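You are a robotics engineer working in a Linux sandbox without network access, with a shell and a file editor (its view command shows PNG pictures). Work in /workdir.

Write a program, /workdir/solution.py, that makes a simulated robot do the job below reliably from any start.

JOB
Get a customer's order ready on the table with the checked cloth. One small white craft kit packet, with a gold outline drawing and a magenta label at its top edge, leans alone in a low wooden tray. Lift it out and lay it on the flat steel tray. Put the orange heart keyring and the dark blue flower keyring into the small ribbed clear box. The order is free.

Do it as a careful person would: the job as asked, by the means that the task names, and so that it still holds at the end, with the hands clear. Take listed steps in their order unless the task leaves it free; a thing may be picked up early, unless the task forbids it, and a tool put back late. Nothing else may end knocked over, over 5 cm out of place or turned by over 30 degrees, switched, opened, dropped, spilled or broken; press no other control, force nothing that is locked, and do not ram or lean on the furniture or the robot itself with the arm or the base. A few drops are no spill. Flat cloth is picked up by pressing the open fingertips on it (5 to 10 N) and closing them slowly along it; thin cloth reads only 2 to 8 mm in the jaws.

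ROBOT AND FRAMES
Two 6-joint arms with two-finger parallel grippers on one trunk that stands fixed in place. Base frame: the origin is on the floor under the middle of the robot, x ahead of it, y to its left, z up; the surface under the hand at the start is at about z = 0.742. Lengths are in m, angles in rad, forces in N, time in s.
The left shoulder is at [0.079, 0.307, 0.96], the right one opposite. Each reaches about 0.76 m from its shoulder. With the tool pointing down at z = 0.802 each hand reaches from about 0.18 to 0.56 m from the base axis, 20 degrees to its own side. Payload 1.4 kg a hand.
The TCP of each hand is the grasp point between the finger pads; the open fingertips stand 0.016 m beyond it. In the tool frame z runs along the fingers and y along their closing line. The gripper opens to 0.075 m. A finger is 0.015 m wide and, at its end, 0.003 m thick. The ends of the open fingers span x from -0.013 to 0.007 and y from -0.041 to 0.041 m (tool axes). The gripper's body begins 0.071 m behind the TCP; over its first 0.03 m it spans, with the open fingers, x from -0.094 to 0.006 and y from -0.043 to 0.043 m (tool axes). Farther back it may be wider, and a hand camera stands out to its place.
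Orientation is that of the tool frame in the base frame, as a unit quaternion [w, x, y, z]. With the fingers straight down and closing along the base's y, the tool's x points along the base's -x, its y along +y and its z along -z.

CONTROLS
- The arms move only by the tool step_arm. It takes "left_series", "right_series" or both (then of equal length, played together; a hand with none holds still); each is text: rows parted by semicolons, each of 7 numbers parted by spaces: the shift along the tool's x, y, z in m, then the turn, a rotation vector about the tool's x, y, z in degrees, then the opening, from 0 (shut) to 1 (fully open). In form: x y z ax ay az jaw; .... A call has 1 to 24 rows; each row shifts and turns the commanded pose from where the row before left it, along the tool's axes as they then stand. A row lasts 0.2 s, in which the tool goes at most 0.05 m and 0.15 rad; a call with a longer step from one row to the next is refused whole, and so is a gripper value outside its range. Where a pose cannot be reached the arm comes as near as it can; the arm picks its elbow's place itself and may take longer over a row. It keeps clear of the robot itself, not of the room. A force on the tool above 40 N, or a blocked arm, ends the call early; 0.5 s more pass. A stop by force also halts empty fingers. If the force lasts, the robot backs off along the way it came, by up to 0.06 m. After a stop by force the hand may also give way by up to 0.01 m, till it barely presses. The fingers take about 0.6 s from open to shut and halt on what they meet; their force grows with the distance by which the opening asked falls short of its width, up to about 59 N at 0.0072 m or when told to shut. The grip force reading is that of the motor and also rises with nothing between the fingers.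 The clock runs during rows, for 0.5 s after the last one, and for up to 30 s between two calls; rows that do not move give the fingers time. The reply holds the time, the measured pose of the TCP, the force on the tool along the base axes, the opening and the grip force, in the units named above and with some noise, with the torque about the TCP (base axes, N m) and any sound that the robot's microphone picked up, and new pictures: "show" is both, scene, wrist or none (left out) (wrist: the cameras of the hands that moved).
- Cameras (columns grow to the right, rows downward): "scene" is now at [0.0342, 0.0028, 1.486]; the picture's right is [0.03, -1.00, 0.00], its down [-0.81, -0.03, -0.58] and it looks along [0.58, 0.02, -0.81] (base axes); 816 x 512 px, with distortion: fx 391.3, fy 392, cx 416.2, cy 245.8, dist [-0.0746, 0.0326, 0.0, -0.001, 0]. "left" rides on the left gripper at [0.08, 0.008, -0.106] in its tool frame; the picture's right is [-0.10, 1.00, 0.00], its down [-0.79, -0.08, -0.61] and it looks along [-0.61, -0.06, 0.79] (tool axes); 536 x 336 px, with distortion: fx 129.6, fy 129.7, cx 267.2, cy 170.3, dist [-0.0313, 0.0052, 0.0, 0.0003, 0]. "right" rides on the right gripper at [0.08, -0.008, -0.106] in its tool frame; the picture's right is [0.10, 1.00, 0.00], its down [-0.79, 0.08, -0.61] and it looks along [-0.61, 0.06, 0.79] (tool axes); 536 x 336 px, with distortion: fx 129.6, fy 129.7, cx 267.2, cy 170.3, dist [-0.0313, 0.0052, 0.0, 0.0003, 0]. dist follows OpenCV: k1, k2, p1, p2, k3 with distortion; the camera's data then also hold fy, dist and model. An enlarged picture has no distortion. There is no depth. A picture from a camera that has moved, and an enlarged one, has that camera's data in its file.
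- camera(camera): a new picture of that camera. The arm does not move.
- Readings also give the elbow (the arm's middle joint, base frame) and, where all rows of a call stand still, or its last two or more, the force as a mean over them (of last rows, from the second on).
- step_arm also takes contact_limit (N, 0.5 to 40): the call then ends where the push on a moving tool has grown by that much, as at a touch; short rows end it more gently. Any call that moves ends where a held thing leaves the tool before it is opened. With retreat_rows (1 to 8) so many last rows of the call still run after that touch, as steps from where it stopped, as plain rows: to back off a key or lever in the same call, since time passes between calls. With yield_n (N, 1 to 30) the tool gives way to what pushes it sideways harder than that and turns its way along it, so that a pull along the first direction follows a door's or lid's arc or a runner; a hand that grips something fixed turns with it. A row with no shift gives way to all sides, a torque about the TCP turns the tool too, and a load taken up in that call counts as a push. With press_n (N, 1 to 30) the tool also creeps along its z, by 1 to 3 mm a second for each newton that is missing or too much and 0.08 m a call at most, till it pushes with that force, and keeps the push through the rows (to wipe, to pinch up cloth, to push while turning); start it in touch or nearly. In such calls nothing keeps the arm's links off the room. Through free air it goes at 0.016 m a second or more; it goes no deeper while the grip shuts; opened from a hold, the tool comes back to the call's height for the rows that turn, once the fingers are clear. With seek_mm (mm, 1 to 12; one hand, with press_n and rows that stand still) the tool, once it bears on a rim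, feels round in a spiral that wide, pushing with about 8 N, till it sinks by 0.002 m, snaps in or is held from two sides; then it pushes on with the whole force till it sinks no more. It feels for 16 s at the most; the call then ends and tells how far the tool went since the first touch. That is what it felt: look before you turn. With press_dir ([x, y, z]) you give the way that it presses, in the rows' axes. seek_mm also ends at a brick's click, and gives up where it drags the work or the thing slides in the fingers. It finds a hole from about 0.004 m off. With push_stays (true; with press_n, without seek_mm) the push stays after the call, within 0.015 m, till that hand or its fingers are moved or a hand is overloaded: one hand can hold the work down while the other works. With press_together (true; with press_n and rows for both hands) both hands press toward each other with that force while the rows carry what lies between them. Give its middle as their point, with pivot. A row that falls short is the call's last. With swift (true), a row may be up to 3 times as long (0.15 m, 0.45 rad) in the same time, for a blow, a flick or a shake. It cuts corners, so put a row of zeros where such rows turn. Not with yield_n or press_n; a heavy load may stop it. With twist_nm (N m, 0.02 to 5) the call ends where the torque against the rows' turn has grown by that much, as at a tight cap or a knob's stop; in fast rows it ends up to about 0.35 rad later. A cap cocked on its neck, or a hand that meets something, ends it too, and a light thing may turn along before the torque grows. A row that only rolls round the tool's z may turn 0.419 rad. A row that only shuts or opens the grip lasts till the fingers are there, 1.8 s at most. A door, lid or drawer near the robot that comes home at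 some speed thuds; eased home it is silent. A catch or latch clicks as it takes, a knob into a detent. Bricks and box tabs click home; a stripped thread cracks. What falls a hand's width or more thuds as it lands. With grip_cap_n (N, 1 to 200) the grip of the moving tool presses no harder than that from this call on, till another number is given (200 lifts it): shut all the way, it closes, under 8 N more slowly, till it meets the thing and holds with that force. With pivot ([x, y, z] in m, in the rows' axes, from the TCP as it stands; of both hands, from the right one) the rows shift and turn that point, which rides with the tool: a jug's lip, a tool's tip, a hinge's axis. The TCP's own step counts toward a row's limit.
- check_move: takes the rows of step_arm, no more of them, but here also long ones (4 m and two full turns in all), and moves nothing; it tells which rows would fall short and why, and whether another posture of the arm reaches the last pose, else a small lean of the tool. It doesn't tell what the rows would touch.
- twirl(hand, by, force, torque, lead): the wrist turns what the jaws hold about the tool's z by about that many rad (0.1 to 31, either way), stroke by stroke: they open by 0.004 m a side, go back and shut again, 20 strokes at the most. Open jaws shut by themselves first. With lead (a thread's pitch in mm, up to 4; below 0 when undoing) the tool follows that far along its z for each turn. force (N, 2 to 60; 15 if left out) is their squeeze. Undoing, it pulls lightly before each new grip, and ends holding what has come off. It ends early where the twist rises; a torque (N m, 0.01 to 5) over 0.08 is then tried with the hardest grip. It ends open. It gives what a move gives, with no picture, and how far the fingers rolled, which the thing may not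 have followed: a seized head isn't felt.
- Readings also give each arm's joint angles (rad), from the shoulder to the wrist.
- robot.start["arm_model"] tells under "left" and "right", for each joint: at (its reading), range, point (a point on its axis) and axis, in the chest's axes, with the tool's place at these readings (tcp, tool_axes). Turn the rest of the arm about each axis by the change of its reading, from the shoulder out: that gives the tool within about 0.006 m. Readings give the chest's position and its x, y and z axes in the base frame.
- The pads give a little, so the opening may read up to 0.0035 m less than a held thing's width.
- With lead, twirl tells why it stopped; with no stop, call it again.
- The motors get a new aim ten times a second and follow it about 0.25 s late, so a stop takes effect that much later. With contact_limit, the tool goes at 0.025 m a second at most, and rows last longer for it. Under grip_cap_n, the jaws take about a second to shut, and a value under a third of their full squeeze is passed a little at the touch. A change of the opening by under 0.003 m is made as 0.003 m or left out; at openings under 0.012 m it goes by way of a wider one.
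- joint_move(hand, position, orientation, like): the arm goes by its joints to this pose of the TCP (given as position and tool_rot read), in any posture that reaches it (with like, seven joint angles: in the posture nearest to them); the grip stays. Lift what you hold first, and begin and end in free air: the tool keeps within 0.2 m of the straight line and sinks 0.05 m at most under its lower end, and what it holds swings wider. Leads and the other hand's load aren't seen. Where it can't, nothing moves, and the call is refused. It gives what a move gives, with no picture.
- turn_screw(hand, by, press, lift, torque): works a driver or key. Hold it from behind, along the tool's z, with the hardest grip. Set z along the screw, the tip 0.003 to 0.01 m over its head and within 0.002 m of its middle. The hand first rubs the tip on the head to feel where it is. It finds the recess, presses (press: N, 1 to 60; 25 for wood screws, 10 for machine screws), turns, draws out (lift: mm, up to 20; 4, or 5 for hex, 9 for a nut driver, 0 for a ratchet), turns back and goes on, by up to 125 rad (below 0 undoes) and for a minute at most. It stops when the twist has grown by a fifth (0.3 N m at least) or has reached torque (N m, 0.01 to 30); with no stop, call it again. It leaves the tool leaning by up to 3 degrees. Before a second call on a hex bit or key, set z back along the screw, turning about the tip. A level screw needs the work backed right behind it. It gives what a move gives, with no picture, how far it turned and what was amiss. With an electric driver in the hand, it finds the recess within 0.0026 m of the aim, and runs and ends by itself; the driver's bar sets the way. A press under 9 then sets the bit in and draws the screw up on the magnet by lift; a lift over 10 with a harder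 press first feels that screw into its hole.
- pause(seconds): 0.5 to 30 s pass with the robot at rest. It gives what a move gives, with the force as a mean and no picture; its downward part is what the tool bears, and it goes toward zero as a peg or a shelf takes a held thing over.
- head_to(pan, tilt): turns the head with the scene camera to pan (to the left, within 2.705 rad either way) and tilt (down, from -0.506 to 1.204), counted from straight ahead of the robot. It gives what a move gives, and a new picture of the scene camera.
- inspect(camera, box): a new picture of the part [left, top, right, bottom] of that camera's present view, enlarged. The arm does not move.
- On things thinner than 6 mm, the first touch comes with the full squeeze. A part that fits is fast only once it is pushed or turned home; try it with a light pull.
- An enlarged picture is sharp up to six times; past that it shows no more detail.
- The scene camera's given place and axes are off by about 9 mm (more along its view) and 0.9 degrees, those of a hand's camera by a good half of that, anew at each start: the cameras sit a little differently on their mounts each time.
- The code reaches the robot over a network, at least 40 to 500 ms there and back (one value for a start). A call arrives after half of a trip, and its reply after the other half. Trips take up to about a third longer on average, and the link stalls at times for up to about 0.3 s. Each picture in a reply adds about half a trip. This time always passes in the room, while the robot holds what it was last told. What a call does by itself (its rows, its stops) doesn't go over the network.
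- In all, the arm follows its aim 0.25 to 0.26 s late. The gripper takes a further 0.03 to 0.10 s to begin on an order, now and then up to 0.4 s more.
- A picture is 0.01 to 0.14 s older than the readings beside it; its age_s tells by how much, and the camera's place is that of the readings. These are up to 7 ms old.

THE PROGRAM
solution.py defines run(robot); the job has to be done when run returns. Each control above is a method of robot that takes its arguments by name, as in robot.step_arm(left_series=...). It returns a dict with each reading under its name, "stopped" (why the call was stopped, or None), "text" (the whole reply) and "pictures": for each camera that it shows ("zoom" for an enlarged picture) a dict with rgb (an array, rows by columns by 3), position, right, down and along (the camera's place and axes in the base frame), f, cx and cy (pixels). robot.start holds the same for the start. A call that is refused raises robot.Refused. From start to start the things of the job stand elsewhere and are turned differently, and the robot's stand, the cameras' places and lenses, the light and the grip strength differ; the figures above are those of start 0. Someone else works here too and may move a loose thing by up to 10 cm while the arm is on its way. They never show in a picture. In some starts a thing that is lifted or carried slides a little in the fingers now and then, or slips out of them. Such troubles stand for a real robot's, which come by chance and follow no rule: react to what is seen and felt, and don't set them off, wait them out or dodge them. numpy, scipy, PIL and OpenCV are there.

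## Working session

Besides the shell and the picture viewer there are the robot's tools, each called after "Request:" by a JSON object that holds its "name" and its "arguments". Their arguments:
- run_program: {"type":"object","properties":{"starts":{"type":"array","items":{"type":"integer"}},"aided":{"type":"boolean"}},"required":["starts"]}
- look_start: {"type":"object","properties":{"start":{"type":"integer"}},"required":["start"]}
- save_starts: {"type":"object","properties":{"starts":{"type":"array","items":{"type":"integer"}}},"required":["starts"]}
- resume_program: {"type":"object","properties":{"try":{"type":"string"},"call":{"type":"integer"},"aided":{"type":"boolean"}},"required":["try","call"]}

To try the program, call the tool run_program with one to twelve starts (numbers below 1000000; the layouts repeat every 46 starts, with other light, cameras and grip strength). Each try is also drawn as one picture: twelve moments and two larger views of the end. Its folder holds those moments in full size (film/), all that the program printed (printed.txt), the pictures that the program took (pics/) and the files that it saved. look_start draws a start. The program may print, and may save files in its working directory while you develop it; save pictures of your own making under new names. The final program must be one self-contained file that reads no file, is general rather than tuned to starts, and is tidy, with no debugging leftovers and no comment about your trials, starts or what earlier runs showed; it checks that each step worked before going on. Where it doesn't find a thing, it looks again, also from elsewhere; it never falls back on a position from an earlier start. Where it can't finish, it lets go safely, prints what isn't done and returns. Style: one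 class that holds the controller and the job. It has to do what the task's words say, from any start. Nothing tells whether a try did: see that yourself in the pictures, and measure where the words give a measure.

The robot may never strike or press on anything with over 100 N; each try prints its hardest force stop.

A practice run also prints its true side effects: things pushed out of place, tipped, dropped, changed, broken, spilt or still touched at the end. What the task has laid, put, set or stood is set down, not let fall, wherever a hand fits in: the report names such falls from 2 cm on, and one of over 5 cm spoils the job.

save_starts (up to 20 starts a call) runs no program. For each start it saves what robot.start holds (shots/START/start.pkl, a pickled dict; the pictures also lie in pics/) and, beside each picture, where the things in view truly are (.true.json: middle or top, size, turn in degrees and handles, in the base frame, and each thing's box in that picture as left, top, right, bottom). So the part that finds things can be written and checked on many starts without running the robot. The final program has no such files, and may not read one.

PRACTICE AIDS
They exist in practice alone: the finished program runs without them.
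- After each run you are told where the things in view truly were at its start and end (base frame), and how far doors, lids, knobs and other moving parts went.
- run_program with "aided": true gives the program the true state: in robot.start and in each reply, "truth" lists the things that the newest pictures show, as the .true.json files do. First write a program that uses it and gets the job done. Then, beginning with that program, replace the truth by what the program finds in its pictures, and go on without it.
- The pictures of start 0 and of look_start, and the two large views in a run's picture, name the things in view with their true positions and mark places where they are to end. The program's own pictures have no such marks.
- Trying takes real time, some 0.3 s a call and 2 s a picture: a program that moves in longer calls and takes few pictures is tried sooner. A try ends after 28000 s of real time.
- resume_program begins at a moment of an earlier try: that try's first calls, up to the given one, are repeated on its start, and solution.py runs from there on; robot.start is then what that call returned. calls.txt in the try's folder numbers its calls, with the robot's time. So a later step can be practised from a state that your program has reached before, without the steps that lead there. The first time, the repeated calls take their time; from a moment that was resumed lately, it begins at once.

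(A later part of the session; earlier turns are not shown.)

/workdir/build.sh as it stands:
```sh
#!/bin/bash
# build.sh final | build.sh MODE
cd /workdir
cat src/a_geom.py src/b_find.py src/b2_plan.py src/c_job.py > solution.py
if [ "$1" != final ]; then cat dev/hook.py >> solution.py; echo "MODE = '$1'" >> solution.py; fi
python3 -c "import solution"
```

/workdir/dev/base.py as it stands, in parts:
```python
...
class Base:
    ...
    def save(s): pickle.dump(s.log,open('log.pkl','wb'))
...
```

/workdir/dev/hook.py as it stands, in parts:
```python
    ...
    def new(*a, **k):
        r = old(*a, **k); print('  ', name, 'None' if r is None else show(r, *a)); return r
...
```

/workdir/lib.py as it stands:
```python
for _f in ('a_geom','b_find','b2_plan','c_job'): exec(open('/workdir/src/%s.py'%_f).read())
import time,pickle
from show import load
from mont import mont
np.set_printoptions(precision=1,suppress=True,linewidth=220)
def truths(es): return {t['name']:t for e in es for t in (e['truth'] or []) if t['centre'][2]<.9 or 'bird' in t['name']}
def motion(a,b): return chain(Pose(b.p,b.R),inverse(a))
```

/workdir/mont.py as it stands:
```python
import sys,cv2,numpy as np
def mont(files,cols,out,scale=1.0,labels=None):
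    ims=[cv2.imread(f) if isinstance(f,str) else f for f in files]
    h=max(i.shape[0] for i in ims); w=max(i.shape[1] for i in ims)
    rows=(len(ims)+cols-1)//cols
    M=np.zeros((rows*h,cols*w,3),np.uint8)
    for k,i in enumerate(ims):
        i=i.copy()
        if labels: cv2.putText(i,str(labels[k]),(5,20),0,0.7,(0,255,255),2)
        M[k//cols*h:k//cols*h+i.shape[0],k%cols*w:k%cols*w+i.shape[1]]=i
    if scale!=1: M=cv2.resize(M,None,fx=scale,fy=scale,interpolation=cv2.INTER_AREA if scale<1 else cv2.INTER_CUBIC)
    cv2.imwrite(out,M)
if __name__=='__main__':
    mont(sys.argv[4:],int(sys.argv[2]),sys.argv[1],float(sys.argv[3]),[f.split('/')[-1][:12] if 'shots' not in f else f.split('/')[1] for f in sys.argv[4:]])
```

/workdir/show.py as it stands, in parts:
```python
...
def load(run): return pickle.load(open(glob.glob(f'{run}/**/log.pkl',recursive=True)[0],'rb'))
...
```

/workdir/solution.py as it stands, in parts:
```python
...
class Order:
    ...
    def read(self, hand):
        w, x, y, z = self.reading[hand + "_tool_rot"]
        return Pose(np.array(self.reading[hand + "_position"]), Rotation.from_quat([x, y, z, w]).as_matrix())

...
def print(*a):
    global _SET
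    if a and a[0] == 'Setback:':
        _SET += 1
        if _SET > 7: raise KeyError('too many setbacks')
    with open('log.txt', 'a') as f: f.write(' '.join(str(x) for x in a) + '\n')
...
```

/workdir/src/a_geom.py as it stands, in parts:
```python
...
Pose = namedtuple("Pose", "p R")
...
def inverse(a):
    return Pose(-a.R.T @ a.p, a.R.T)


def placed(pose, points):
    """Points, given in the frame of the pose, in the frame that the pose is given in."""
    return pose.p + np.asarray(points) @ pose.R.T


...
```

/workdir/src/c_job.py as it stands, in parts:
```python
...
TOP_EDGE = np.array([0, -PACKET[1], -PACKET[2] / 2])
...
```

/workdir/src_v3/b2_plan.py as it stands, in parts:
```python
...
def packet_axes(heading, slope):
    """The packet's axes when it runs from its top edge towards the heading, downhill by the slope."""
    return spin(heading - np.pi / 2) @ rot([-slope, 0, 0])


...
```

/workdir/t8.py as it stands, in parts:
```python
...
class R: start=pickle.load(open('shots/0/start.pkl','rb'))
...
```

```bash
cd /workdir && rm -rf src_v4 && cp -r src src_v4 && ./build.sh final && awk 'length>120' solution.py | wc -l && wc -l solution.py && python3 - <<'E'
import ast,re
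src=open('solution.py').read(); t=ast.parse(src)
names=[n.name for n in ast.walk(t) if isinstance(n,(ast.FunctionDef,ast.ClassDef))]+[x.id for n in t.body if isinstance(n,ast.Assign) for x in n.targets]
print('unused',[n for n in names if len(re.findall(r'\b'+n+r'\b',src))<2])
print('classes',[n.name for n in t.body if isinstance(n,ast.ClassDef)])
print([l for l in src.split('\n') if re.search(r'truth|open\(|pickle|print\(|debug|trial|start \d|TODO',l)])
E
python3 -m pyflakes solution.py 2>&1 | head; md5sum solution.py
```

```text
0
1251 solution.py
unused ['__init__']
classes ['Order']
['                print("Setback:", setback)', '            print("Not done:", name)']
python3.13: No module named pyflakes
d3e229a1997826145a3404e381e1c1c7  solution.py
```

Request:
{"name": "run_program", "arguments": {"starts": [190,191,192,193,194,195,196,197,198,199,200,201]}}

```text
start 190: the program ran to its end; ended at 185 s after 120 calls; force stops 0; side effects: none; picture: runs/030_start190/film.png
truly, at the start (base frame, m): bird small batik kit middle [0.529, 0.217, 0.827], turned 180.0 degrees; bun tray middle [0.5, 0.0, 0.751], turned 180.0 degrees; heart keyring middle [0.368, -0.153, 0.745], turned 63.0 degrees; ribbed clear box middle [0.427, -0.254, 0.767], turned -174.0 degrees; flower keyring middle [0.542, -0.156, 0.745], turned -1.0 degrees; wooden small kit tray middle [0.51, 0.22, 0.82], turned 180.0 degrees; wooden big kit tray middle [0.685, 0.515, 1.03], turned 180.0 degrees; heart keyring middle [0.688, -0.136, 0.949], turned -141.0 degrees; butterfly large batik kit middle [0.685, 0.486, 1.104], turned 180.0 degrees; fish large batik kit middle [0.685, 0.477, 1.106], turned 180.0 degrees; flower large batik kit middle [0.685, 0.469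, 1.111], turned 180.0 degrees; turtle large batik kit middle [0.685, 0.46, 1.119], turned 180.0 degrees; star keyring middle [0.689, -0.138, 1.169], turned -141.0 degrees; star keyring middle [0.735, -0.194, 0.949], turned -141.0 degrees
truly, at the end (base frame, m): bird small batik kit middle [0.516, -0.008, 0.764], turned 90.0 degrees; bun tray middle [0.5, 0.0, 0.751], turned 180.0 degrees; heart keyring middle [0.423, -0.252, 0.749], turned 96.0 degrees; ribbed clear box middle [0.427, -0.254, 0.767], turned -174.0 degrees; flower keyring middle [0.425, -0.252, 0.756], turned -41.0 degrees; wooden big kit tray middle [0.685, 0.515, 1.03], turned 180.0 degrees; wooden small kit tray middle [0.51, 0.22, 0.82], turned 180.0 degrees; butterfly large batik kit middle [0.685, 0.486, 1.104], turned 180.0 degrees; fish large batik kit middle [0.685, 0.477, 1.106], turned 180.0 degrees; flower large batik kit middle [0.685, 0.469, 1.111], turned 180.0 degrees; turtle large batik kit middle [0.685, 0.46, 1.119], turned 180.0 degrees
Setback: the left hand was stopped: stopped in row 6 (right hand): the held thing left the tool; the commanded pose is now the measured one

start 191: the program ran to its end; ended at 213 s after 134 calls; force stops 0; side effects: none; picture: runs/030_start191/film.png
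truly, at the start (base frame, m): bird small batik kit middle [0.58, 0.317, 0.827], turned 180.0 degrees; bun tray middle [0.55, 0.1, 0.751], turned 180.0 degrees; heart keyring middle [0.446, -0.076, 0.745], turned 86.0 degrees; ribbed clear box middle [0.453, -0.227, 0.767], turned 99.0 degrees; flower keyring middle [0.592, -0.038, 0.745], turned -99.0 degrees; wooden small kit tray middle [0.56, 0.32, 0.82], turned 180.0 degrees; heart keyring middle [0.738, -0.036, 0.949], turned -141.0 degrees
truly, at the end (base frame, m): bird small batik kit middle [0.559, 0.095, 0.761], turned 91.0 degrees; bun tray middle [0.549, 0.1, 0.751], turned 180.0 degrees; heart keyring middle [0.504, -0.297, 0.749], turned 178.0 degrees; ribbed clear box middle [0.504, -0.295, 0.767], turned 96.0 degrees; flower keyring middle [0.507, -0.307, 0.755], turned -129.0 degrees; wooden small kit tray middle [0.56, 0.313, 0.82], turned -180.0 degrees

start 192: the program ran to its end; ended at 182 s after 121 calls; force stops 0; side effects: none; picture: runs/030_start192/film.png
truly, at the start (base frame, m): bird small batik kit middle [0.53, 0.267, 0.827], turned 180.0 degrees; bun tray middle [0.5, 0.05, 0.751], turned 180.0 degrees; heart keyring middle [0.442, -0.126, 0.745], turned -149.0 degrees; ribbed clear box middle [0.382, -0.298, 0.767], turned -120.0 degrees; flower keyring middle [0.542, -0.193, 0.745], turned -49.0 degrees; wooden small kit tray middle [0.51, 0.27, 0.82], turned 180.0 degrees; heart keyring middle [0.688, -0.086, 0.949], turned -141.0 degrees; wooden big kit tray middle [0.685, 0.565, 1.03], turned 180.0 degrees; flower large batik kit middle [0.685, 0.519, 1.111], turned 180.0 degrees; fish large batik kit middle [0.685, 0.527, 1.106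], turned 180.0 degrees; turtle large batik kit middle [0.685, 0.51, 1.119], turned 180.0 degrees; butterfly large batik kit middle [0.685, 0.536, 1.104], turned 180.0 degrees; star keyring middle [0.735, -0.144, 0.949], turned -141.0 degrees; star keyring middle [0.689, -0.088, 1.169], turned -141.0 degrees
truly, at the end (base frame, m): bird small batik kit middle [0.507, 0.042, 0.764], turned 91.0 degrees; bun tray middle [0.5, 0.05, 0.751], turned 180.0 degrees; heart keyring middle [0.381, -0.297, 0.749], turned -124.0 degrees; ribbed clear box middle [0.382, -0.298, 0.767], turned -120.0 degrees; flower keyring middle [0.383, -0.299, 0.755], turned -124.0 degrees; wooden small kit tray middle [0.51, 0.27, 0.82], turned 180.0 degrees; wooden big kit tray middle [0.685, 0.565, 1.03], turned 180.0 degrees; butterfly large batik kit middle [0.685, 0.536, 1.104], turned 180.0 degrees; fish large batik kit middle [0.685, 0.527, 1.106], turned 180.0 degrees; flower large batik kit middle [0.685, 0.519, 1.111], turned 180.0 degrees; turtle large batik kit middle [0.685, 0.51, 1.119], turned 180.0 degrees

start 193: the program ran to its end; ended at 290 s after 166 calls; force stops 0; side effects: none; picture: runs/030_start193/film.png
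truly, at the start (base frame, m): bird small batik kit middle [0.58, 0.267, 0.827], turned 180.0 degrees; bun tray middle [0.55, 0.05, 0.751], turned 180.0 degrees; heart keyring middle [0.482, -0.123, 0.745], turned 168.0 degrees; ribbed clear box middle [0.535, -0.275, 0.767], turned 106.0 degrees; flower keyring middle [0.596, -0.092, 0.745], turned -76.0 degrees; wooden small kit tray middle [0.56, 0.27, 0.82], turned 180.0 degrees
truly, at the end (base frame, m): bird small batik kit middle [0.551, 0.048, 0.761], turned 92.0 degrees; bun tray middle [0.549, 0.05, 0.751], turned 180.0 degrees; heart keyring middle [0.536, -0.28, 0.749], turned -162.0 degrees; ribbed clear box middle [0.535, -0.276, 0.767], turned 106.0 degrees; flower keyring middle [0.538, -0.277, 0.756], turned -75.0 degrees; wooden small kit tray middle [0.56, 0.269, 0.82], turned 180.0 degrees
Setback: the fingers missed the orange heart keyring
Setback: the left hand was stopped: stopped in row 7 (right hand): the held thing left the tool; the commanded pose is now the measured one

start 194: the program ran to its end; ended at 234 s after 142 calls; force stops 0; side effects: none; picture: runs/030_start194/film.png
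truly, at the start (base frame, m): bird small batik kit middle [0.579, 0.217, 0.827], turned 180.0 degrees; bun tray middle [0.55, 0.0, 0.751], turned 180.0 degrees; heart keyring middle [0.412, -0.175, 0.745], turned -128.0 degrees; ribbed clear box middle [0.571, -0.332, 0.767], turned -26.0 degrees; flower keyring middle [0.581, -0.155, 0.745], turned 166.0 degrees; wooden small kit tray middle [0.56, 0.22, 0.82], turned 180.0 degrees; heart keyring middle [0.738, -0.136, 0.949], turned -141.0 degrees; wooden big kit tray middle [0.735, 0.515, 1.03], turned 180.0 degrees
truly, at the end (base frame, m): bird small batik kit middle [0.554, -0.01, 0.764], turned 90.0 degrees; bun tray middle [0.549, 0.0, 0.751], turned 180.0 degrees; heart keyring middle [0.573, -0.334, 0.749], turned -150.0 degrees; ribbed clear box middle [0.571, -0.332, 0.767], turned -26.0 degrees; flower keyring middle [0.574, -0.333, 0.756], turned 63.0 degrees
Setback: the fingers missed the dark blue flower keyring

start 195: the program ran to its end; ended at 213 s after 125 calls; force stops 0; side effects: none; picture: runs/030_start195/film.png
truly, at the start (base frame, m): bird small batik kit middle [0.58, 0.317, 0.827], turned 180.0 degrees; bun tray middle [0.55, 0.1, 0.751], turned 180.0 degrees; heart keyring middle [0.456, -0.133, 0.745], turned 37.0 degrees; ribbed clear box middle [0.54, -0.243, 0.767], turned -96.0 degrees; flower keyring middle [0.545, -0.06, 0.745], turned -130.0 degrees; wooden small kit tray middle [0.56, 0.32, 0.82], turned 180.0 degrees; heart keyring middle [0.738, -0.036, 0.949], turned -141.0 degrees
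truly, at the end (base frame, m): bird small batik kit middle [0.555, 0.092, 0.764], turned 89.0 degrees; bun tray middle [0.548, 0.1, 0.751], turned 180.0 degrees; heart keyring middle [0.54, -0.243, 0.749], turned 175.0 degrees; ribbed clear box middle [0.54, -0.243, 0.767], turned -96.0 degrees; flower keyring middle [0.538, -0.251, 0.756], turned -129.0 degrees; wooden small kit tray middle [0.56, 0.32, 0.82], turned 180.0 degrees

start 196: the program ran to its end; ended at 222 s after 126 calls; force stops 0; side effects: none; picture: runs/030_start196/film.png
truly, at the start (base frame, m): bird small batik kit middle [0.579, 0.217, 0.827], turned 180.0 degrees; bun tray middle [0.55, 0.0, 0.751], turned 180.0 degrees; heart keyring middle [0.442, -0.222, 0.745], turned -88.0 degrees; ribbed clear box middle [0.547, -0.33, 0.767], turned 177.0 degrees; flower keyring middle [0.54, -0.188, 0.745], turned -75.0 degrees; wooden small kit tray middle [0.56, 0.22, 0.82], turned 180.0 degrees; heart keyring middle [0.738, -0.136, 0.949], turned -141.0 degrees; wooden big kit tray middle [0.735, 0.515, 1.03], turned 180.0 degrees
truly, at the end (base frame, m): bird small batik kit middle [0.556, -0.017, 0.759], turned 89.0 degrees; bun tray middle [0.55, 0.0, 0.751], turned 180.0 degrees; heart keyring middle [0.544, -0.332, 0.749], turned -93.0 degrees; ribbed clear box middle [0.547, -0.331, 0.767], turned 178.0 degrees; flower keyring middle [0.552, -0.335, 0.755], turned -100.0 degrees; wooden small kit tray middle [0.56, 0.219, 0.82], turned 180.0 degrees

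start 197: the program ran to its end; ended at 200 s after 129 calls; force stops 0; side effects: none; picture: runs/030_start197/film.png
truly, at the start (base frame, m): bird small batik kit middle [0.479, 0.217, 0.827], turned 180.0 degrees; bun tray middle [0.45, 0.0, 0.751], turned 180.0 degrees; heart keyring middle [0.314, -0.272, 0.745], turned -22.0 degrees; ribbed clear box middle [0.437, -0.333, 0.767], turned -131.0 degrees; flower keyring middle [0.493, -0.198, 0.745], turned 33.0 degrees; wooden small kit tray middle [0.46, 0.22, 0.82], turned 180.0 degrees; wooden big kit tray middle [0.635, 0.515, 1.03], turned 180.0 degrees; heart keyring middle [0.638, -0.136, 0.949], turned -141.0 degrees; fish large batik kit middle [0.635, 0.477, 1.106], turned 180.0 degrees; flower large batik kit middle [0.635, 0.469, 1.111], turned 180.0 degrees; butterfly large batik kit middle [0.635, 0.486, 1.104], turned 180.0 degrees; turtle large batik kit middle [0.635, 0.46, 1.119], turned 180.0 degrees; star keyring middle [0.639, -0.138, 1.169], turned -141.0 degrees; star keyring middle [0.685, -0.194, 0.949], turned -141.0 degrees; pegboard stand middle [0.706, -0.205, 1.06], turned 129.0 degrees; framed drawing middle [0.7, 0.275, 0.93], turned 118.0 degrees
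truly, at the end (base frame, m): bird small batik kit middle [0.462, -0.004, 0.761], turned 90.0 degrees; bun tray middle [0.45, 0.0, 0.751], turned 180.0 degrees; heart keyring middle [0.435, -0.333, 0.749], turned -130.0 degrees; ribbed clear box middle [0.437, -0.333, 0.767], turned -131.0 degrees; flower keyring middle [0.434, -0.33, 0.756], turned 53.0 degrees; wooden big kit tray middle [0.635, 0.515, 1.03], turned 180.0 degrees; butterfly large batik kit middle [0.635, 0.486, 1.104], turned 180.0 degrees; wooden small kit tray middle [0.46, 0.22, 0.82], turned 180.0 degrees; fish large batik kit middle [0.635, 0.477, 1.106], turned 180.0 degrees; flower large batik kit middle [0.635, 0.469, 1.111], turned 180.0 degrees; turtle large batik kit middle [0.635, 0.46, 1.119], turned 180.0 degrees
Setback: the fingers missed the orange heart keyring

start 198: the program ran to its end; ended at 243 s after 126 calls; force stops 0; side effects: none; picture: runs/030_start198/film.png
truly, at the start (base frame, m): bird small batik kit middle [0.579, 0.217, 0.827], turned 180.0 degrees; bun tray middle [0.55, 0.0, 0.751], turned 180.0 degrees; heart keyring middle [0.426, -0.189, 0.745], turned -107.0 degrees; ribbed clear box middle [0.45, -0.279, 0.767], turned -83.0 degrees; flower keyring middle [0.573, -0.149, 0.745], turned 160.0 degrees; heart keyring middle [0.738, -0.136, 0.949], turned -141.0 degrees; wooden small kit tray middle [0.56, 0.22, 0.82], turned 180.0 degrees; star keyring middle [0.785, -0.194, 0.949], turned -141.0 degrees
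truly, at the end (base frame, m): bird small batik kit middle [0.549, -0.002, 0.761], turned 92.0 degrees; bun tray middle [0.549, 0.0, 0.751], turned 180.0 degrees; heart keyring middle [0.446, -0.341, 0.749], turned 138.0 degrees; ribbed clear box middle [0.454, -0.336, 0.767], turned -83.0 degrees; flower keyring middle [0.448, -0.337, 0.756], turned 98.0 degrees

start 199: the program ran to its end; ended at 217 s after 139 calls; force stops 0; side effects: none; picture: runs/030_start199/film.png
truly, at the start (base frame, m): bird small batik kit middle [0.53, 0.317, 0.827], turned 180.0 degrees; bun tray middle [0.5, 0.1, 0.751], turned 180.0 degrees; heart keyring middle [0.389, -0.097, 0.745], turned -72.0 degrees; ribbed clear box middle [0.468, -0.258, 0.767], turned 109.0 degrees; flower keyring middle [0.528, -0.102, 0.745], turned -108.0 degrees; wooden small kit tray middle [0.51, 0.32, 0.82], turned 180.0 degrees; heart keyring middle [0.688, -0.036, 0.949], turned -141.0 degrees; star keyring middle [0.735, -0.094, 0.949], turned -141.0 degrees; star keyring middle [0.689, -0.038, 1.169], turned -141.0 degrees
truly, at the end (base frame, m): bird small batik kit middle [0.504, 0.091, 0.764], turned 90.0 degrees; bun tray middle [0.5, 0.1, 0.751], turned 180.0 degrees; heart keyring middle [0.466, -0.26, 0.749], turned -70.0 degrees; ribbed clear box middle [0.468, -0.258, 0.767], turned 109.0 degrees; flower keyring middle [0.473, -0.269, 0.755], turned -114.0 degrees; wooden small kit tray middle [0.51, 0.318, 0.82], turned -180.0 degrees
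Setback: the fingers missed the dark blue flower keyring

start 200: the program ran to its end; ended at 194 s after 128 calls; force stops 0; side effects: none; picture: runs/030_start200/film.png
truly, at the start (base frame, m): bird small batik kit middle [0.58, 0.267, 0.827], turned 180.0 degrees; bun tray middle [0.55, 0.05, 0.751], turned 180.0 degrees; heart keyring middle [0.417, -0.154, 0.745], turned 46.0 degrees; ribbed clear box middle [0.503, -0.297, 0.767], turned -67.0 degrees; flower keyring middle [0.577, -0.117, 0.745], turned -107.0 degrees; wooden small kit tray middle [0.56, 0.27, 0.82], turned 180.0 degrees; heart keyring middle [0.738, -0.086, 0.949], turned -141.0 degrees
truly, at the end (base frame, m): bird small batik kit middle [0.547, 0.047, 0.761], turned 91.0 degrees; bun tray middle [0.55, 0.05, 0.751], turned 180.0 degrees; heart keyring middle [0.496, -0.301, 0.749], turned 111.0 degrees; ribbed clear box middle [0.501, -0.298, 0.767], turned -68.0 degrees; flower keyring middle [0.506, -0.307, 0.756], turned -106.0 degrees; wooden small kit tray middle [0.56, 0.27, 0.82], turned 180.0 degrees

start 201: the program ran to its end; ended at 247 s after 125 calls; force stops 0; side effects: none; picture: runs/030_start201/film.png
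truly, at the start (base frame, m): bird small batik kit middle [0.479, 0.217, 0.827], turned 180.0 degrees; bun tray middle [0.45, 0.0, 0.751], turned 180.0 degrees; heart keyring middle [0.317, -0.204, 0.745], turned -161.0 degrees; ribbed clear box middle [0.425, -0.351, 0.767], turned 117.0 degrees; flower keyring middle [0.478, -0.184, 0.745], turned -17.0 degrees; wooden small kit tray middle [0.46, 0.22, 0.82], turned 180.0 degrees; wooden big kit tray middle [0.635, 0.515, 1.03], turned 180.0 degrees; fish large batik kit middle [0.635, 0.477, 1.106], turned 180.0 degrees; flower large batik kit middle [0.635, 0.469, 1.111], turned 180.0 degrees; butterfly large batik kit middle [0.635, 0.486, 1.104], turned 180.0 degrees; turtle large batik kit middle [0.635, 0.46, 1.119], turned 180.0 degrees; heart keyring middle [0.638, -0.136, 0.949], turned -141.0 degrees; star keyring middle [0.639, -0.138, 1.169], turned -141.0 degrees; star keyring middle [0.685, -0.194, 0.949], turned -141.0 degrees; framed drawing middle [0.7, 0.275, 0.93], turned 118.0 degrees; pegboard stand middle [0.706, -0.205, 1.06], turned 129.0 degrees
truly, at the end (base frame, m): bird small batik kit middle [0.448, -0.014, 0.759], turned 91.0 degrees; bun tray middle [0.45, 0.0, 0.751], turned 180.0 degrees; heart keyring middle [0.421, -0.358, 0.749], turned -102.0 degrees; ribbed clear box middle [0.425, -0.351, 0.767], turned 117.0 degrees; flower keyring middle [0.424, -0.354, 0.756], turned -65.0 degrees; wooden big kit tray middle [0.635, 0.515, 1.03], turned 180.0 degrees; wooden small kit tray middle [0.46, 0.219, 0.82], turned 180.0 degrees; butterfly large batik kit middle [0.635, 0.486, 1.104], turned 180.0 degrees; fish large batik kit middle [0.635, 0.477, 1.106], turned 180.0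 degrees; flower large batik kit middle [0.635, 0.469, 1.111], turned 180.0 degrees; turtle large batik kit middle [0.635, 0.46, 1.119], turned 180.0 degrees
```

```bash
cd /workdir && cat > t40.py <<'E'
import re,glob
from lib import *
exec(open('src/b2_plan.py').read())
num=lambda s:[float(x) for x in re.findall(r'-?\d+\.?\d*',s)]
rows=[]
for f in sorted(glob.glob('runs/02[1-9]*/log.txt')):
    L=open(f).read().split('\n'); g=None
    for i,l in enumerate(L):
        if 'grip<take_packet' in l:
            g=num(l.split('[')[1]); op=float(re.search(r'open (\S+)',l)[1]); fo=float(re.search(r'open \S+ (\d+)N',l)[1])
            prev=[x for x in L[:i] if 'find_packet [' in x][-1]; v=num(prev); R=packet_axes(*np.radians(v[3:5])); top0=placed(Pose(np.array(v[:3])/1e3-R@[.009,0,-.0035],R),TOP_EDGE if 'TOP_EDGE' in globals() else [0,-.1275,-.0035]); s0=v[4]
            rest=L[i+1:i+14]; stop=any('left the tool' in x for x in rest[:6])
            nx=[k for k,x in enumerate(rest) if 'find_packet [' in x]; tr=[k for k,x in enumerate(rest) if 'find_tray' in x]
            if nx and (not tr or nx[0]<tr[0]):
                v=num(rest[nx[0]]); R=packet_axes(*np.radians(v[3:5])); P=Pose(np.array(v[:3])/1e3-R@[.009,0,-.0035],R)
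                rr=[x for x in L[i:i+1+nx[0]] if ' r [' in x][-1]; t=np.array(num(rr.split('[')[1])[:3])/1e3
                h=1e3*(placed(inverse(P),t)-[0,-.1275,-.0035]); rows.append((h[1],h[0],h[2],v[4],s0,op,fo,1e3*(top0[1]-g[1]/1e3),1e3*top0[2]-g[2],stop,f[5:-8]))
            else: rows.append((-99,0,0,0,s0,op,fo,1e3*(top0[1]-g[1]/1e3),1e3*top0[2]-g[2],stop,f[5:-8]))
rows.sort()
for r in rows[:16]+[r for r in rows[16:] if r[9]]+rows[-3:]: print('depth %.1f x %.1f z %.1f slope %.1f | before %.1f open %.1f %.0fN topdy %.1f topdz %.1f stop %d %s'%r)
X=np.array([r[:9] for r in rows if r[0]>-90]); print(len(rows)); print(np.round(np.percentile(X,[0,10,50,90,100],axis=0),1))
E
python3 t40.py
```

```text
depth -99.0 x 0.0 z 0.0 slope 0.0 | before 49.0 open 20.3 22N topdy -11.9 topdz 14.4 stop 1 029_start188
depth -19.6 x 10.4 z 6.1 slope 37.1 | before 45.7 open 31.3 21N topdy -16.5 topdz 12.3 stop 0 028_start167
depth -12.0 x 14.7 z 1.9 slope 35.1 | before 48.1 open 25.5 21N topdy -16.6 topdz 11.1 stop 1 021_start70
depth 2.3 x 13.3 z 3.5 slope 18.0 | before 49.0 open 20.5 26N topdy -11.9 topdz 13.0 stop 1 029_start170
depth 7.4 x 12.5 z 9.0 slope 17.4 | before 48.3 open 20.6 22N topdy -13.9 topdz 11.9 stop 0 025_start143
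depth 8.7 x 13.7 z 7.0 slope 17.6 | before 49.0 open 20.1 22N topdy -11.7 topdz 10.7 stop 0 024_start122
depth 9.6 x 13.9 z 12.1 slope 18.3 | before 49.0 open 21.3 22N topdy -14.2 topdz 13.1 stop 0 025_start146
depth 9.9 x 13.1 z 10.9 slope 18.5 | before 49.0 open 20.2 22N topdy -11.9 topdz 13.4 stop 0 025_start126
depth 10.0 x 12.3 z 3.8 slope 17.7 | before 49.0 open 19.8 25N topdy -11.0 topdz 12.7 stop 0 022_start93
depth 10.8 x 14.4 z 7.8 slope 17.6 | before 48.9 open 20.5 23N topdy -13.7 topdz 12.5 stop 0 025_start141
depth 10.8 x 14.2 z 6.6 slope 18.0 | before 49.1 open 20.8 20N topdy -14.3 topdz 12.5 stop 0 023_start109
depth 10.9 x 13.7 z 3.4 slope 17.4 | before 49.0 open 20.3 21N topdy -12.3 topdz 13.0 stop 0 028_start168
depth 11.5 x 13.3 z 7.0 slope 17.5 | before 48.9 open 20.0 21N topdy -12.7 topdz 13.0 stop 0 022_start102
depth 11.6 x 13.6 z 5.7 slope 17.6 | before 48.9 open 20.5 21N topdy -13.0 topdz 14.8 stop 0 023_start114
depth 11.7 x 11.3 z -1.2 slope 17.6 | before 49.0 open 19.3 15N topdy -13.4 topdz 12.7 stop 0 028_start165
depth 12.0 x 13.5 z 2.3 slope 17.6 | before 49.0 open 19.7 23N topdy -12.4 topdz 15.1 stop 0 021_start74
depth 19.8 x 11.9 z 6.4 slope 18.2 | before 49.0 open 23.9 24N topdy -17.0 topdz 13.0 stop 0 029_start125
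depth 20.2 x 12.1 z 16.7 slope 18.0 | before 48.3 open 24.5 21N topdy -16.7 topdz 10.0 stop 0 025_start140
depth 20.2 x 11.1 z 9.4 slope 17.7 | before 48.9 open 24.1 22N topdy -15.5 topdz 11.5 stop 0 021_start116
83
[[-19.6   7.7  -1.2  16.7  45.7  19.3  15.  -17.    9.5]
 [ 10.8   9.6   3.5  17.3  48.9  20.1  21.  -16.2  10.7]
 [ 14.5  12.1   7.2  17.8  49.   21.6  22.  -14.2  12.9]
 [ 17.9  13.7  12.3  18.5  49.   23.8  25.  -12.2  14.8]
 [ 20.2  14.7  16.7  37.1  49.1  31.3  27.  -10.5  15.9]]
```

View /workdir/runs/030_start191/film.png

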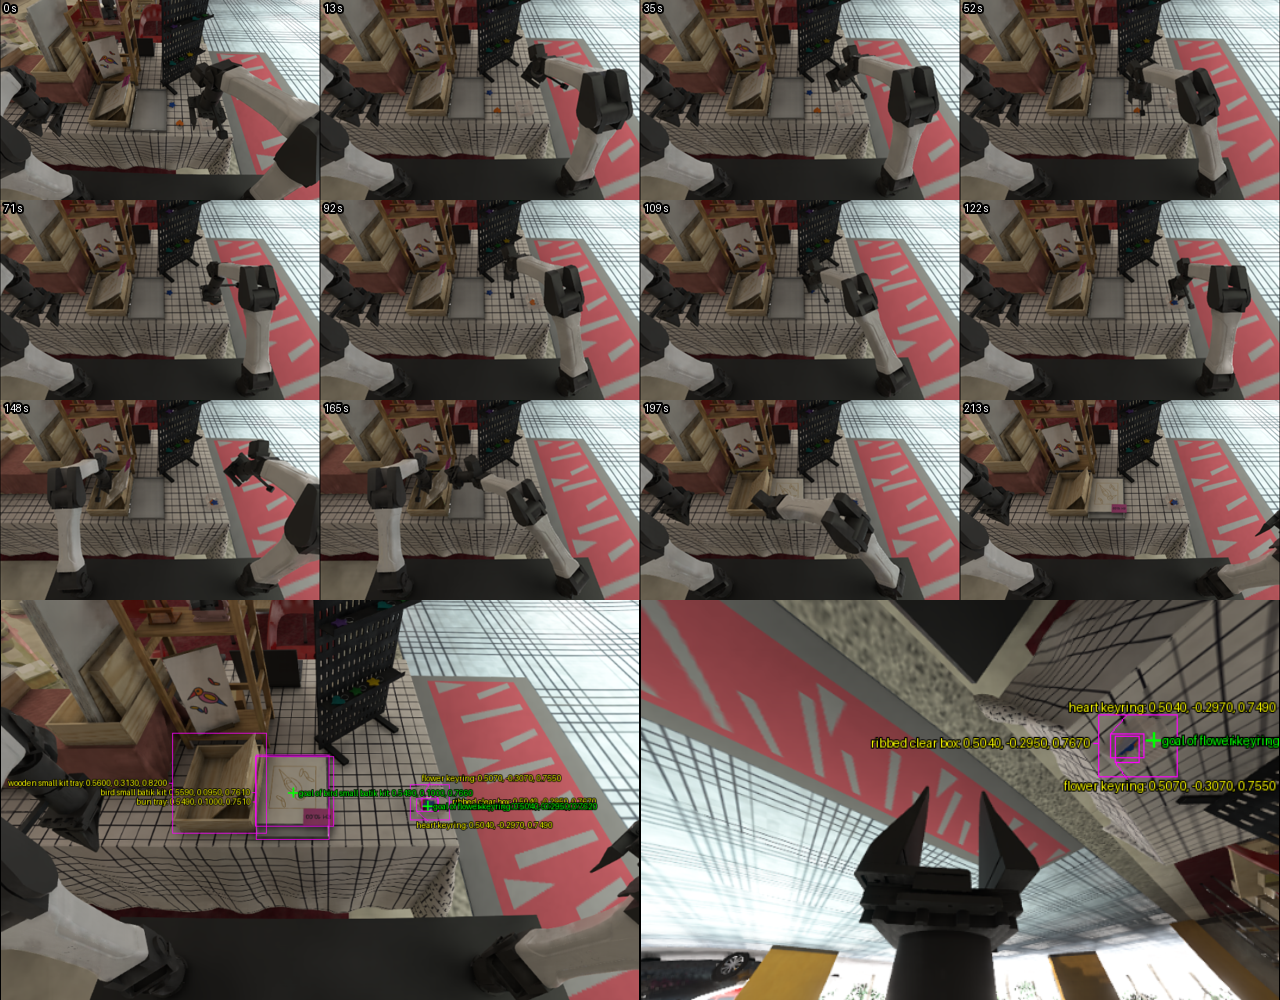

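Request:
{"name": "run_program", "arguments": {"starts": [36,37,38,39,40,41,42,43,44,45]}}

```text
start 36: the program ran to its end; ended at 202 s after 127 calls; force stops 0; side effects: none; picture: runs/031_start36/film.png
truly, at the start (base frame, m): bird small batik kit middle [0.579, 0.317, 0.827], turned -180.0 degrees; bun tray middle [0.55, 0.1, 0.751], turned -180.0 degrees; heart keyring middle [0.411, -0.052, 0.745], turned -15.0 degrees; ribbed clear box middle [0.491, -0.188, 0.767], turned -106.0 degrees; flower keyring middle [0.531, -0.076, 0.745], turned 150.0 degrees; wooden small kit tray middle [0.56, 0.32, 0.82], turned -180.0 degrees; heart keyring middle [0.738, -0.036, 0.949], turned -141.0 degrees
truly, at the end (base frame, m): bird small batik kit middle [0.553, 0.096, 0.761], turned 91.0 degrees; bun tray middle [0.55, 0.1, 0.751], turned -180.0 degrees; heart keyring middle [0.488, -0.185, 0.749], turned -68.0 degrees; ribbed clear box middle [0.491, -0.188, 0.767], turned -106.0 degrees; flower keyring middle [0.49, -0.189, 0.756], turned 77.0 degrees; wooden small kit tray middle [0.56, 0.319, 0.82], turned -180.0 degrees

start 37: the program ran to its end; ended at 244 s after 135 calls; force stops 0; side effects: none; picture: runs/031_start37/film.png
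truly, at the start (base frame, m): bird small batik kit middle [0.53, 0.267, 0.827], turned 180.0 degrees; bun tray middle [0.5, 0.05, 0.751], turned 180.0 degrees; heart keyring middle [0.436, -0.191, 0.745], turned 93.0 degrees; ribbed clear box middle [0.434, -0.303, 0.767], turned 131.0 degrees; flower keyring middle [0.465, -0.108, 0.745], turned 13.0 degrees; wooden small kit tray middle [0.51, 0.27, 0.82], turned 180.0 degrees; heart keyring middle [0.688, -0.086, 0.949], turned -141.0 degrees; wooden big kit tray middle [0.685, 0.565, 1.03], turned 180.0 degrees; flower large batik kit middle [0.685, 0.519, 1.111], turned 180.0 degrees; fish large batik kit middle [0.685, 0.527, 1.106], turned 180.0 degrees; turtle large batik kit middle [0.685, 0.51, 1.119], turned 180.0 degrees; butterfly large batik kit middle [0.685, 0.536, 1.104], turned 180.0 degrees; star keyring middle [0.689, -0.088, 1.169], turned -141.0 degrees; star keyring middle [0.735, -0.144, 0.949], turned -141.0 degrees
truly, at the end (base frame, m): bird small batik kit middle [0.506, 0.042, 0.764], turned 91.0 degrees; bun tray middle [0.5, 0.05, 0.751], turned 180.0 degrees; heart keyring middle [0.423, -0.307, 0.749], turned 85.0 degrees; ribbed clear box middle [0.434, -0.303, 0.767], turned 131.0 degrees; flower keyring middle [0.433, -0.301, 0.756], turned -46.0 degrees; wooden small kit tray middle [0.51, 0.27, 0.82], turned 180.0 degrees; wooden big kit tray middle [0.685, 0.565, 1.03], turned 180.0 degrees
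Setback: the fingers missed the dark blue flower keyring

start 38: the program ran to its end; ended at 205 s after 119 calls; force stops 0; side effects: none; picture: runs/031_start38/film.png
truly, at the start (base frame, m): bird small batik kit middle [0.579, 0.217, 0.827], turned 180.0 degrees; bun tray middle [0.55, 0.0, 0.751], turned 180.0 degrees; heart keyring middle [0.496, -0.155, 0.745], turned 80.0 degrees; ribbed clear box middle [0.497, -0.333, 0.767], turned -46.0 degrees; flower keyring middle [0.593, -0.158, 0.745], turned -59.0 degrees; wooden small kit tray middle [0.56, 0.22, 0.82], turned 180.0 degrees; heart keyring middle [0.738, -0.136, 0.949], turned -141.0 degrees
truly, at the end (base frame, m): bird small batik kit middle [0.545, -0.001, 0.761], turned 92.0 degrees; bun tray middle [0.549, 0.0, 0.751], turned 180.0 degrees; heart keyring middle [0.494, -0.327, 0.749], turned 45.0 degrees; ribbed clear box middle [0.496, -0.332, 0.767], turned -46.0 degrees; flower keyring middle [0.497, -0.333, 0.756], turned -137.0 degrees; wooden small kit tray middle [0.56, 0.22, 0.82], turned 180.0 degrees

start 39: the program ran to its end; ended at 184 s after 120 calls; force stops 0; side effects: none; picture: runs/031_start39/film.png
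truly, at the start (base frame, m): bird small batik kit middle [0.48, 0.267, 0.827], turned 180.0 degrees; bun tray middle [0.45, 0.05, 0.751], turned 180.0 degrees; heart keyring middle [0.358, -0.199, 0.745], turned -80.0 degrees; ribbed clear box middle [0.405, -0.304, 0.767], turned -112.0 degrees; flower keyring middle [0.498, -0.116, 0.745], turned 34.0 degrees; wooden small kit tray middle [0.46, 0.27, 0.82], turned 180.0 degrees; heart keyring middle [0.638, -0.086, 0.949], turned -141.0 degrees; wooden big kit tray middle [0.635, 0.565, 1.03], turned 180.0 degrees; flower large batik kit middle [0.635, 0.519, 1.111], turned 180.0 degrees; fish large batik kit middle [0.635, 0.527, 1.106], turned 180.0 degrees; turtle large batik kit middle [0.635, 0.51, 1.119], turned 180.0 degrees; butterfly large batik kit middle [0.635, 0.536, 1.104], turned 180.0 degrees; star keyring middle [0.685, -0.144, 0.949], turned -141.0 degrees; star keyring middle [0.639, -0.088, 1.169], turned -141.0 degrees; pegboard stand middle [0.706, -0.155, 1.06], turned 129.0 degrees; framed drawing middle [0.7, 0.325, 0.93], turned 118.0 degrees
truly, at the end (base frame, m): bird small batik kit middle [0.445, 0.039, 0.764], turned 90.0 degrees; bun tray middle [0.448, 0.05, 0.751], turned 180.0 degrees; heart keyring middle [0.405, -0.298, 0.749], turned -75.0 degrees; ribbed clear box middle [0.405, -0.304, 0.767], turned -112.0 degrees; flower keyring middle [0.399, -0.3, 0.756], turned 64.0 degrees; wooden small kit tray middle [0.46, 0.27, 0.82], turned 180.0 degrees; wooden big kit tray middle [0.635, 0.565, 1.03], turned 180.0 degrees; fish large batik kit middle [0.635, 0.527, 1.106], turned 180.0 degrees; butterfly large batik kit middle [0.635, 0.536, 1.104], turned 180.0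 degrees; flower large batik kit middle [0.635, 0.519, 1.111], turned 180.0 degrees; turtle large batik kit middle [0.635, 0.51, 1.119], turned 180.0 degrees

start 40: the program ran to its end; ended at 194 s after 119 calls; force stops 0; side effects: none; picture: runs/031_start40/film.png
truly, at the start (base frame, m): bird small batik kit middle [0.53, 0.317, 0.827], turned 180.0 degrees; bun tray middle [0.5, 0.1, 0.751], turned 180.0 degrees; heart keyring middle [0.454, -0.09, 0.745], turned 10.0 degrees; ribbed clear box middle [0.492, -0.238, 0.767], turned -2.0 degrees; flower keyring middle [0.524, -0.144, 0.745], turned -164.0 degrees; wooden small kit tray middle [0.51, 0.32, 0.82], turned 180.0 degrees; heart keyring middle [0.688, -0.036, 0.949], turned -141.0 degrees; star keyring middle [0.735, -0.094, 0.949], turned -141.0 degrees; star keyring middle [0.689, -0.038, 1.169], turned -141.0 degrees; wooden big kit tray middle [0.685, 0.615, 1.03], turned 180.0 degrees
truly, at the end (base frame, m): bird small batik kit middle [0.5, 0.097, 0.761], turned 91.0 degrees; bun tray middle [0.499, 0.1, 0.751], turned 180.0 degrees; heart keyring middle [0.494, -0.237, 0.749], turned -93.0 degrees; ribbed clear box middle [0.492, -0.238, 0.767], turned -2.0 degrees; flower keyring middle [0.486, -0.242, 0.756], turned 126.0 degrees; wooden small kit tray middle [0.51, 0.32, 0.82], turned 180.0 degrees; wooden big kit tray middle [0.685, 0.615, 1.03], turned 180.0 degrees; flower large batik kit middle [0.685, 0.569, 1.111], turned 180.0 degrees; turtle large batik kit middle [0.685, 0.56, 1.119], turned 180.0 degrees

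start 41: the program ran to its end; ended at 200 s after 128 calls; force stops 0; side effects: none; picture: runs/031_start41/film.png
truly, at the start (base frame, m): bird small batik kit middle [0.53, 0.267, 0.827], turned 180.0 degrees; bun tray middle [0.5, 0.05, 0.751], turned 180.0 degrees; heart keyring middle [0.364, -0.146, 0.745], turned -115.0 degrees; ribbed clear box middle [0.536, -0.218, 0.767], turned -90.0 degrees; flower keyring middle [0.518, -0.119, 0.745], turned -17.0 degrees; wooden small kit tray middle [0.51, 0.27, 0.82], turned 180.0 degrees; heart keyring middle [0.688, -0.086, 0.949], turned -141.0 degrees; star keyring middle [0.735, -0.144, 0.949], turned -141.0 degrees; wooden big kit tray middle [0.685, 0.565, 1.03], turned 180.0 degrees; star keyring middle [0.689, -0.088, 1.169], turned -141.0 degrees; flower large batik kit middle [0.685, 0.519, 1.111], turned 180.0 degrees; fish large batik kit middle [0.685, 0.527, 1.106], turned 180.0 degrees; butterfly large batik kit middle [0.685, 0.536, 1.104], turned 180.0 degrees; turtle large batik kit middle [0.685, 0.51, 1.119], turned 180.0 degrees; pegboard stand middle [0.756, -0.155, 1.06], turned 129.0 degrees; flower keyring middle [0.778, -0.2, 0.949], turned -141.0 degrees
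truly, at the end (base frame, m): bird small batik kit middle [0.499, 0.047, 0.761], turned 91.0 degrees; bun tray middle [0.499, 0.05, 0.751], turned 180.0 degrees; heart keyring middle [0.534, -0.223, 0.749], turned 3.0 degrees; ribbed clear box middle [0.536, -0.218, 0.767], turned -90.0 degrees; flower keyring middle [0.533, -0.219, 0.756], turned 179.0 degrees; wooden small kit tray middle [0.51, 0.269, 0.82], turned -180.0 degrees; wooden big kit tray middle [0.685, 0.565, 1.03], turned 180.0 degrees

start 42: the program ran to its end; ended at 205 s after 122 calls; force stops 0; side effects: none; picture: runs/031_start42/film.png
truly, at the start (base frame, m): bird small batik kit middle [0.579, 0.217, 0.827], turned 180.0 degrees; bun tray middle [0.55, 0.0, 0.751], turned 180.0 degrees; heart keyring middle [0.437, -0.169, 0.745], turned -54.0 degrees; ribbed clear box middle [0.525, -0.319, 0.767], turned 113.0 degrees; flower keyring middle [0.525, -0.201, 0.745], turned -76.0 degrees; wooden small kit tray middle [0.56, 0.22, 0.82], turned 180.0 degrees; heart keyring middle [0.738, -0.136, 0.949], turned -141.0 degrees
truly, at the end (base frame, m): bird small batik kit middle [0.548, -0.009, 0.764], turned 90.0 degrees; bun tray middle [0.55, 0.0, 0.751], turned 180.0 degrees; heart keyring middle [0.525, -0.319, 0.749], turned -64.0 degrees; ribbed clear box middle [0.525, -0.319, 0.767], turned 113.0 degrees; flower keyring middle [0.525, -0.319, 0.756], turned -66.0 degrees; wooden small kit tray middle [0.56, 0.22, 0.82], turned 180.0 degrees

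start 43: the program ran to its end; ended at 222 s after 135 calls; force stops 0; side effects: none; picture: runs/031_start43/film.png
truly, at the start (base frame, m): bird small batik kit middle [0.48, 0.267, 0.827], turned 180.0 degrees; bun tray middle [0.45, 0.05, 0.751], turned 180.0 degrees; heart keyring middle [0.32, -0.212, 0.745], turned 177.0 degrees; ribbed clear box middle [0.457, -0.265, 0.767], turned -100.0 degrees; flower keyring middle [0.391, -0.103, 0.745], turned -163.0 degrees; wooden small kit tray middle [0.46, 0.27, 0.82], turned 180.0 degrees; heart keyring middle [0.638, -0.086, 0.949], turned -141.0 degrees; wooden big kit tray middle [0.635, 0.565, 1.03], turned 180.0 degrees; flower large batik kit middle [0.635, 0.519, 1.111], turned 180.0 degrees; fish large batik kit middle [0.635, 0.527, 1.106], turned 180.0 degrees; turtle large batik kit middle [0.635, 0.51, 1.119], turned 180.0 degrees; butterfly large batik kit middle [0.635, 0.536, 1.104], turned 180.0 degrees; star keyring middle [0.685, -0.144, 0.949], turned -141.0 degrees; star keyring middle [0.639, -0.088, 1.169], turned -141.0 degrees; framed drawing middle [0.7, 0.325, 0.93], turned 118.0 degrees; pegboard stand middle [0.706, -0.155, 1.06], turned 129.0 degrees
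truly, at the end (base frame, m): bird small batik kit middle [0.449, 0.046, 0.761], turned 91.0 degrees; bun tray middle [0.449, 0.05, 0.751], turned 180.0 degrees; heart keyring middle [0.457, -0.262, 0.749], turned -99.0 degrees; ribbed clear box middle [0.457, -0.265, 0.767], turned -100.0 degrees; flower keyring middle [0.457, -0.266, 0.756], turned -103.0 degrees; wooden small kit tray middle [0.46, 0.268, 0.82], turned 180.0 degrees; wooden big kit tray middle [0.635, 0.565, 1.03], turned 180.0 degrees; fish large batik kit middle [0.635, 0.527, 1.106], turned 180.0 degrees; butterfly large batik kit middle [0.635, 0.536, 1.104], turned 180.0 degrees; flower large batik kit middle [0.635, 0.519, 1.111], turned 180.0 degrees; turtle large batik kit middle [0.635, 0.51, 1.119], turned 180.0 degrees
Setback: the fingers missed the orange heart keyring

start 44: the program ran to its end; ended at 196 s after 117 calls; force stops 0; side effects: none; picture: runs/031_start44/film.png
truly, at the start (base frame, m): bird small batik kit middle [0.58, 0.267, 0.827], turned 180.0 degrees; bun tray middle [0.55, 0.05, 0.751], turned 180.0 degrees; heart keyring middle [0.476, -0.134, 0.745], turned -59.0 degrees; ribbed clear box middle [0.439, -0.293, 0.767], turned 120.0 degrees; flower keyring middle [0.565, -0.159, 0.745], turned -2.0 degrees; wooden small kit tray middle [0.56, 0.27, 0.82], turned 180.0 degrees; heart keyring middle [0.738, -0.086, 0.949], turned -141.0 degrees; star keyring middle [0.785, -0.144, 0.949], turned -141.0 degrees; star keyring middle [0.739, -0.088, 1.169], turned -141.0 degrees
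truly, at the end (base frame, m): bird small batik kit middle [0.559, 0.042, 0.764], turned 89.0 degrees; bun tray middle [0.549, 0.05, 0.751], turned 180.0 degrees; heart keyring middle [0.437, -0.296, 0.749], turned -58.0 degrees; ribbed clear box middle [0.439, -0.293, 0.767], turned 120.0 degrees; flower keyring middle [0.438, -0.29, 0.756], turned -22.0 degrees; wooden small kit tray middle [0.56, 0.267, 0.82], turned -180.0 degrees

start 45: the program ran to its end; ended at 180 s after 117 calls; force stops 0; side effects: none; picture: runs/031_start45/film.png
truly, at the start (base frame, m): bird small batik kit middle [0.529, 0.217, 0.827], turned 180.0 degrees; bun tray middle [0.5, 0.0, 0.751], turned 180.0 degrees; heart keyring middle [0.355, -0.214, 0.745], turned -98.0 degrees; ribbed clear box middle [0.457, -0.324, 0.767], turned -102.0 degrees; flower keyring middle [0.527, -0.153, 0.745], turned 17.0 degrees; wooden small kit tray middle [0.51, 0.22, 0.82], turned 180.0 degrees; wooden big kit tray middle [0.685, 0.515, 1.03], turned 180.0 degrees; heart keyring middle [0.688, -0.136, 0.949], turned -141.0 degrees; fish large batik kit middle [0.685, 0.477, 1.106], turned 180.0 degrees; butterfly large batik kit middle [0.685, 0.486, 1.104], turned 180.0 degrees; flower large batik kit middle [0.685, 0.469, 1.111], turned 180.0 degrees; turtle large batik kit middle [0.685, 0.46, 1.119], turned 180.0 degrees; star keyring middle [0.735, -0.194, 0.949], turned -141.0 degrees; star keyring middle [0.689, -0.138, 1.169], turned -141.0 degrees
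truly, at the end (base frame, m): bird small batik kit middle [0.499, -0.011, 0.764], turned 90.0 degrees; bun tray middle [0.5, 0.0, 0.751], turned 180.0 degrees; heart keyring middle [0.454, -0.325, 0.749], turned -103.0 degrees; ribbed clear box middle [0.457, -0.324, 0.767], turned -102.0 degrees; flower keyring middle [0.453, -0.313, 0.756], turned 42.0 degrees; wooden small kit tray middle [0.51, 0.22, 0.82], turned 180.0 degrees; wooden big kit tray middle [0.685, 0.515, 1.03], turned 180.0 degrees; butterfly large batik kit middle [0.685, 0.486, 1.104], turned 180.0 degrees; fish large batik kit middle [0.685, 0.477, 1.106], turned 180.0 degrees; flower large batik kit middle [0.685, 0.469, 1.111], turned 180.0 degrees; turtle large batik kit middle [0.685, 0.46, 1.119], turned 180.0 degrees
```

```bash
cd /workdir && ls runs/031_start36 runs/031_start36/film && ls runs/031_start36/pics | tail -8 && for s in 36 37 38 39 40 41 42 43 44 45; do echo $s $(cat runs/031_start$s/printed.txt); done
```

```text
runs/031_start36:
calls.txt
film
film.png
pics
printed.txt
solution.py

runs/031_start36/film:
00_0s.png
01_13s.png
02_35s.png
03_52s.png
04_65s.png
05_86s.png
06_97s.png
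07_117s.png
08_136s.png
09_152s.png
10_184s.png
11_202s.png
148_zoom.json
148_zoom.png
149_zoom.json
149_zoom.png
150_zoom.json
150_zoom.png
151_zoom.json
151_zoom.png
36
37 Setback: the fingers missed the dark blue flower keyring
38
39
40
41
42
43 Setback: the fingers missed the orange heart keyring
44
45
```

```bash
cd /workdir && cat > endm.py <<'E'
import sys,glob
from PIL import Image,ImageDraw
runs=sys.argv[1:]
W,H=400,250
M=Image.new('RGB',(4*W,H*((len(runs)+1)//2)))
for i,r in enumerate(runs):
    last=sorted(glob.glob(r+'/pics/*_zoom.png'))
    a=Image.open(last[-1]).convert('RGB'); 
    # the last hand close-up of the box
    import json
    hand=[f for f in last if json.load(open(f[:-4]+'.json'))['position'][2]<1.2]
    b=Image.open(hand[-1]).convert('RGB')
    for k,im in enumerate((a,b)):
        im.thumbnail((W,H)); M.paste(im,((i%2*2+k)*W,i//2*H))
    ImageDraw.Draw(M).text((i%2*2*W+4,i//2*H+4),r.split('start')[-1],fill=(255,255,0))
M.save('/tmp/end.png')
E
python3 endm.py runs/031_start{36,37,38,39,40,41,42,43,44,45}
```

```text
(no output)
```

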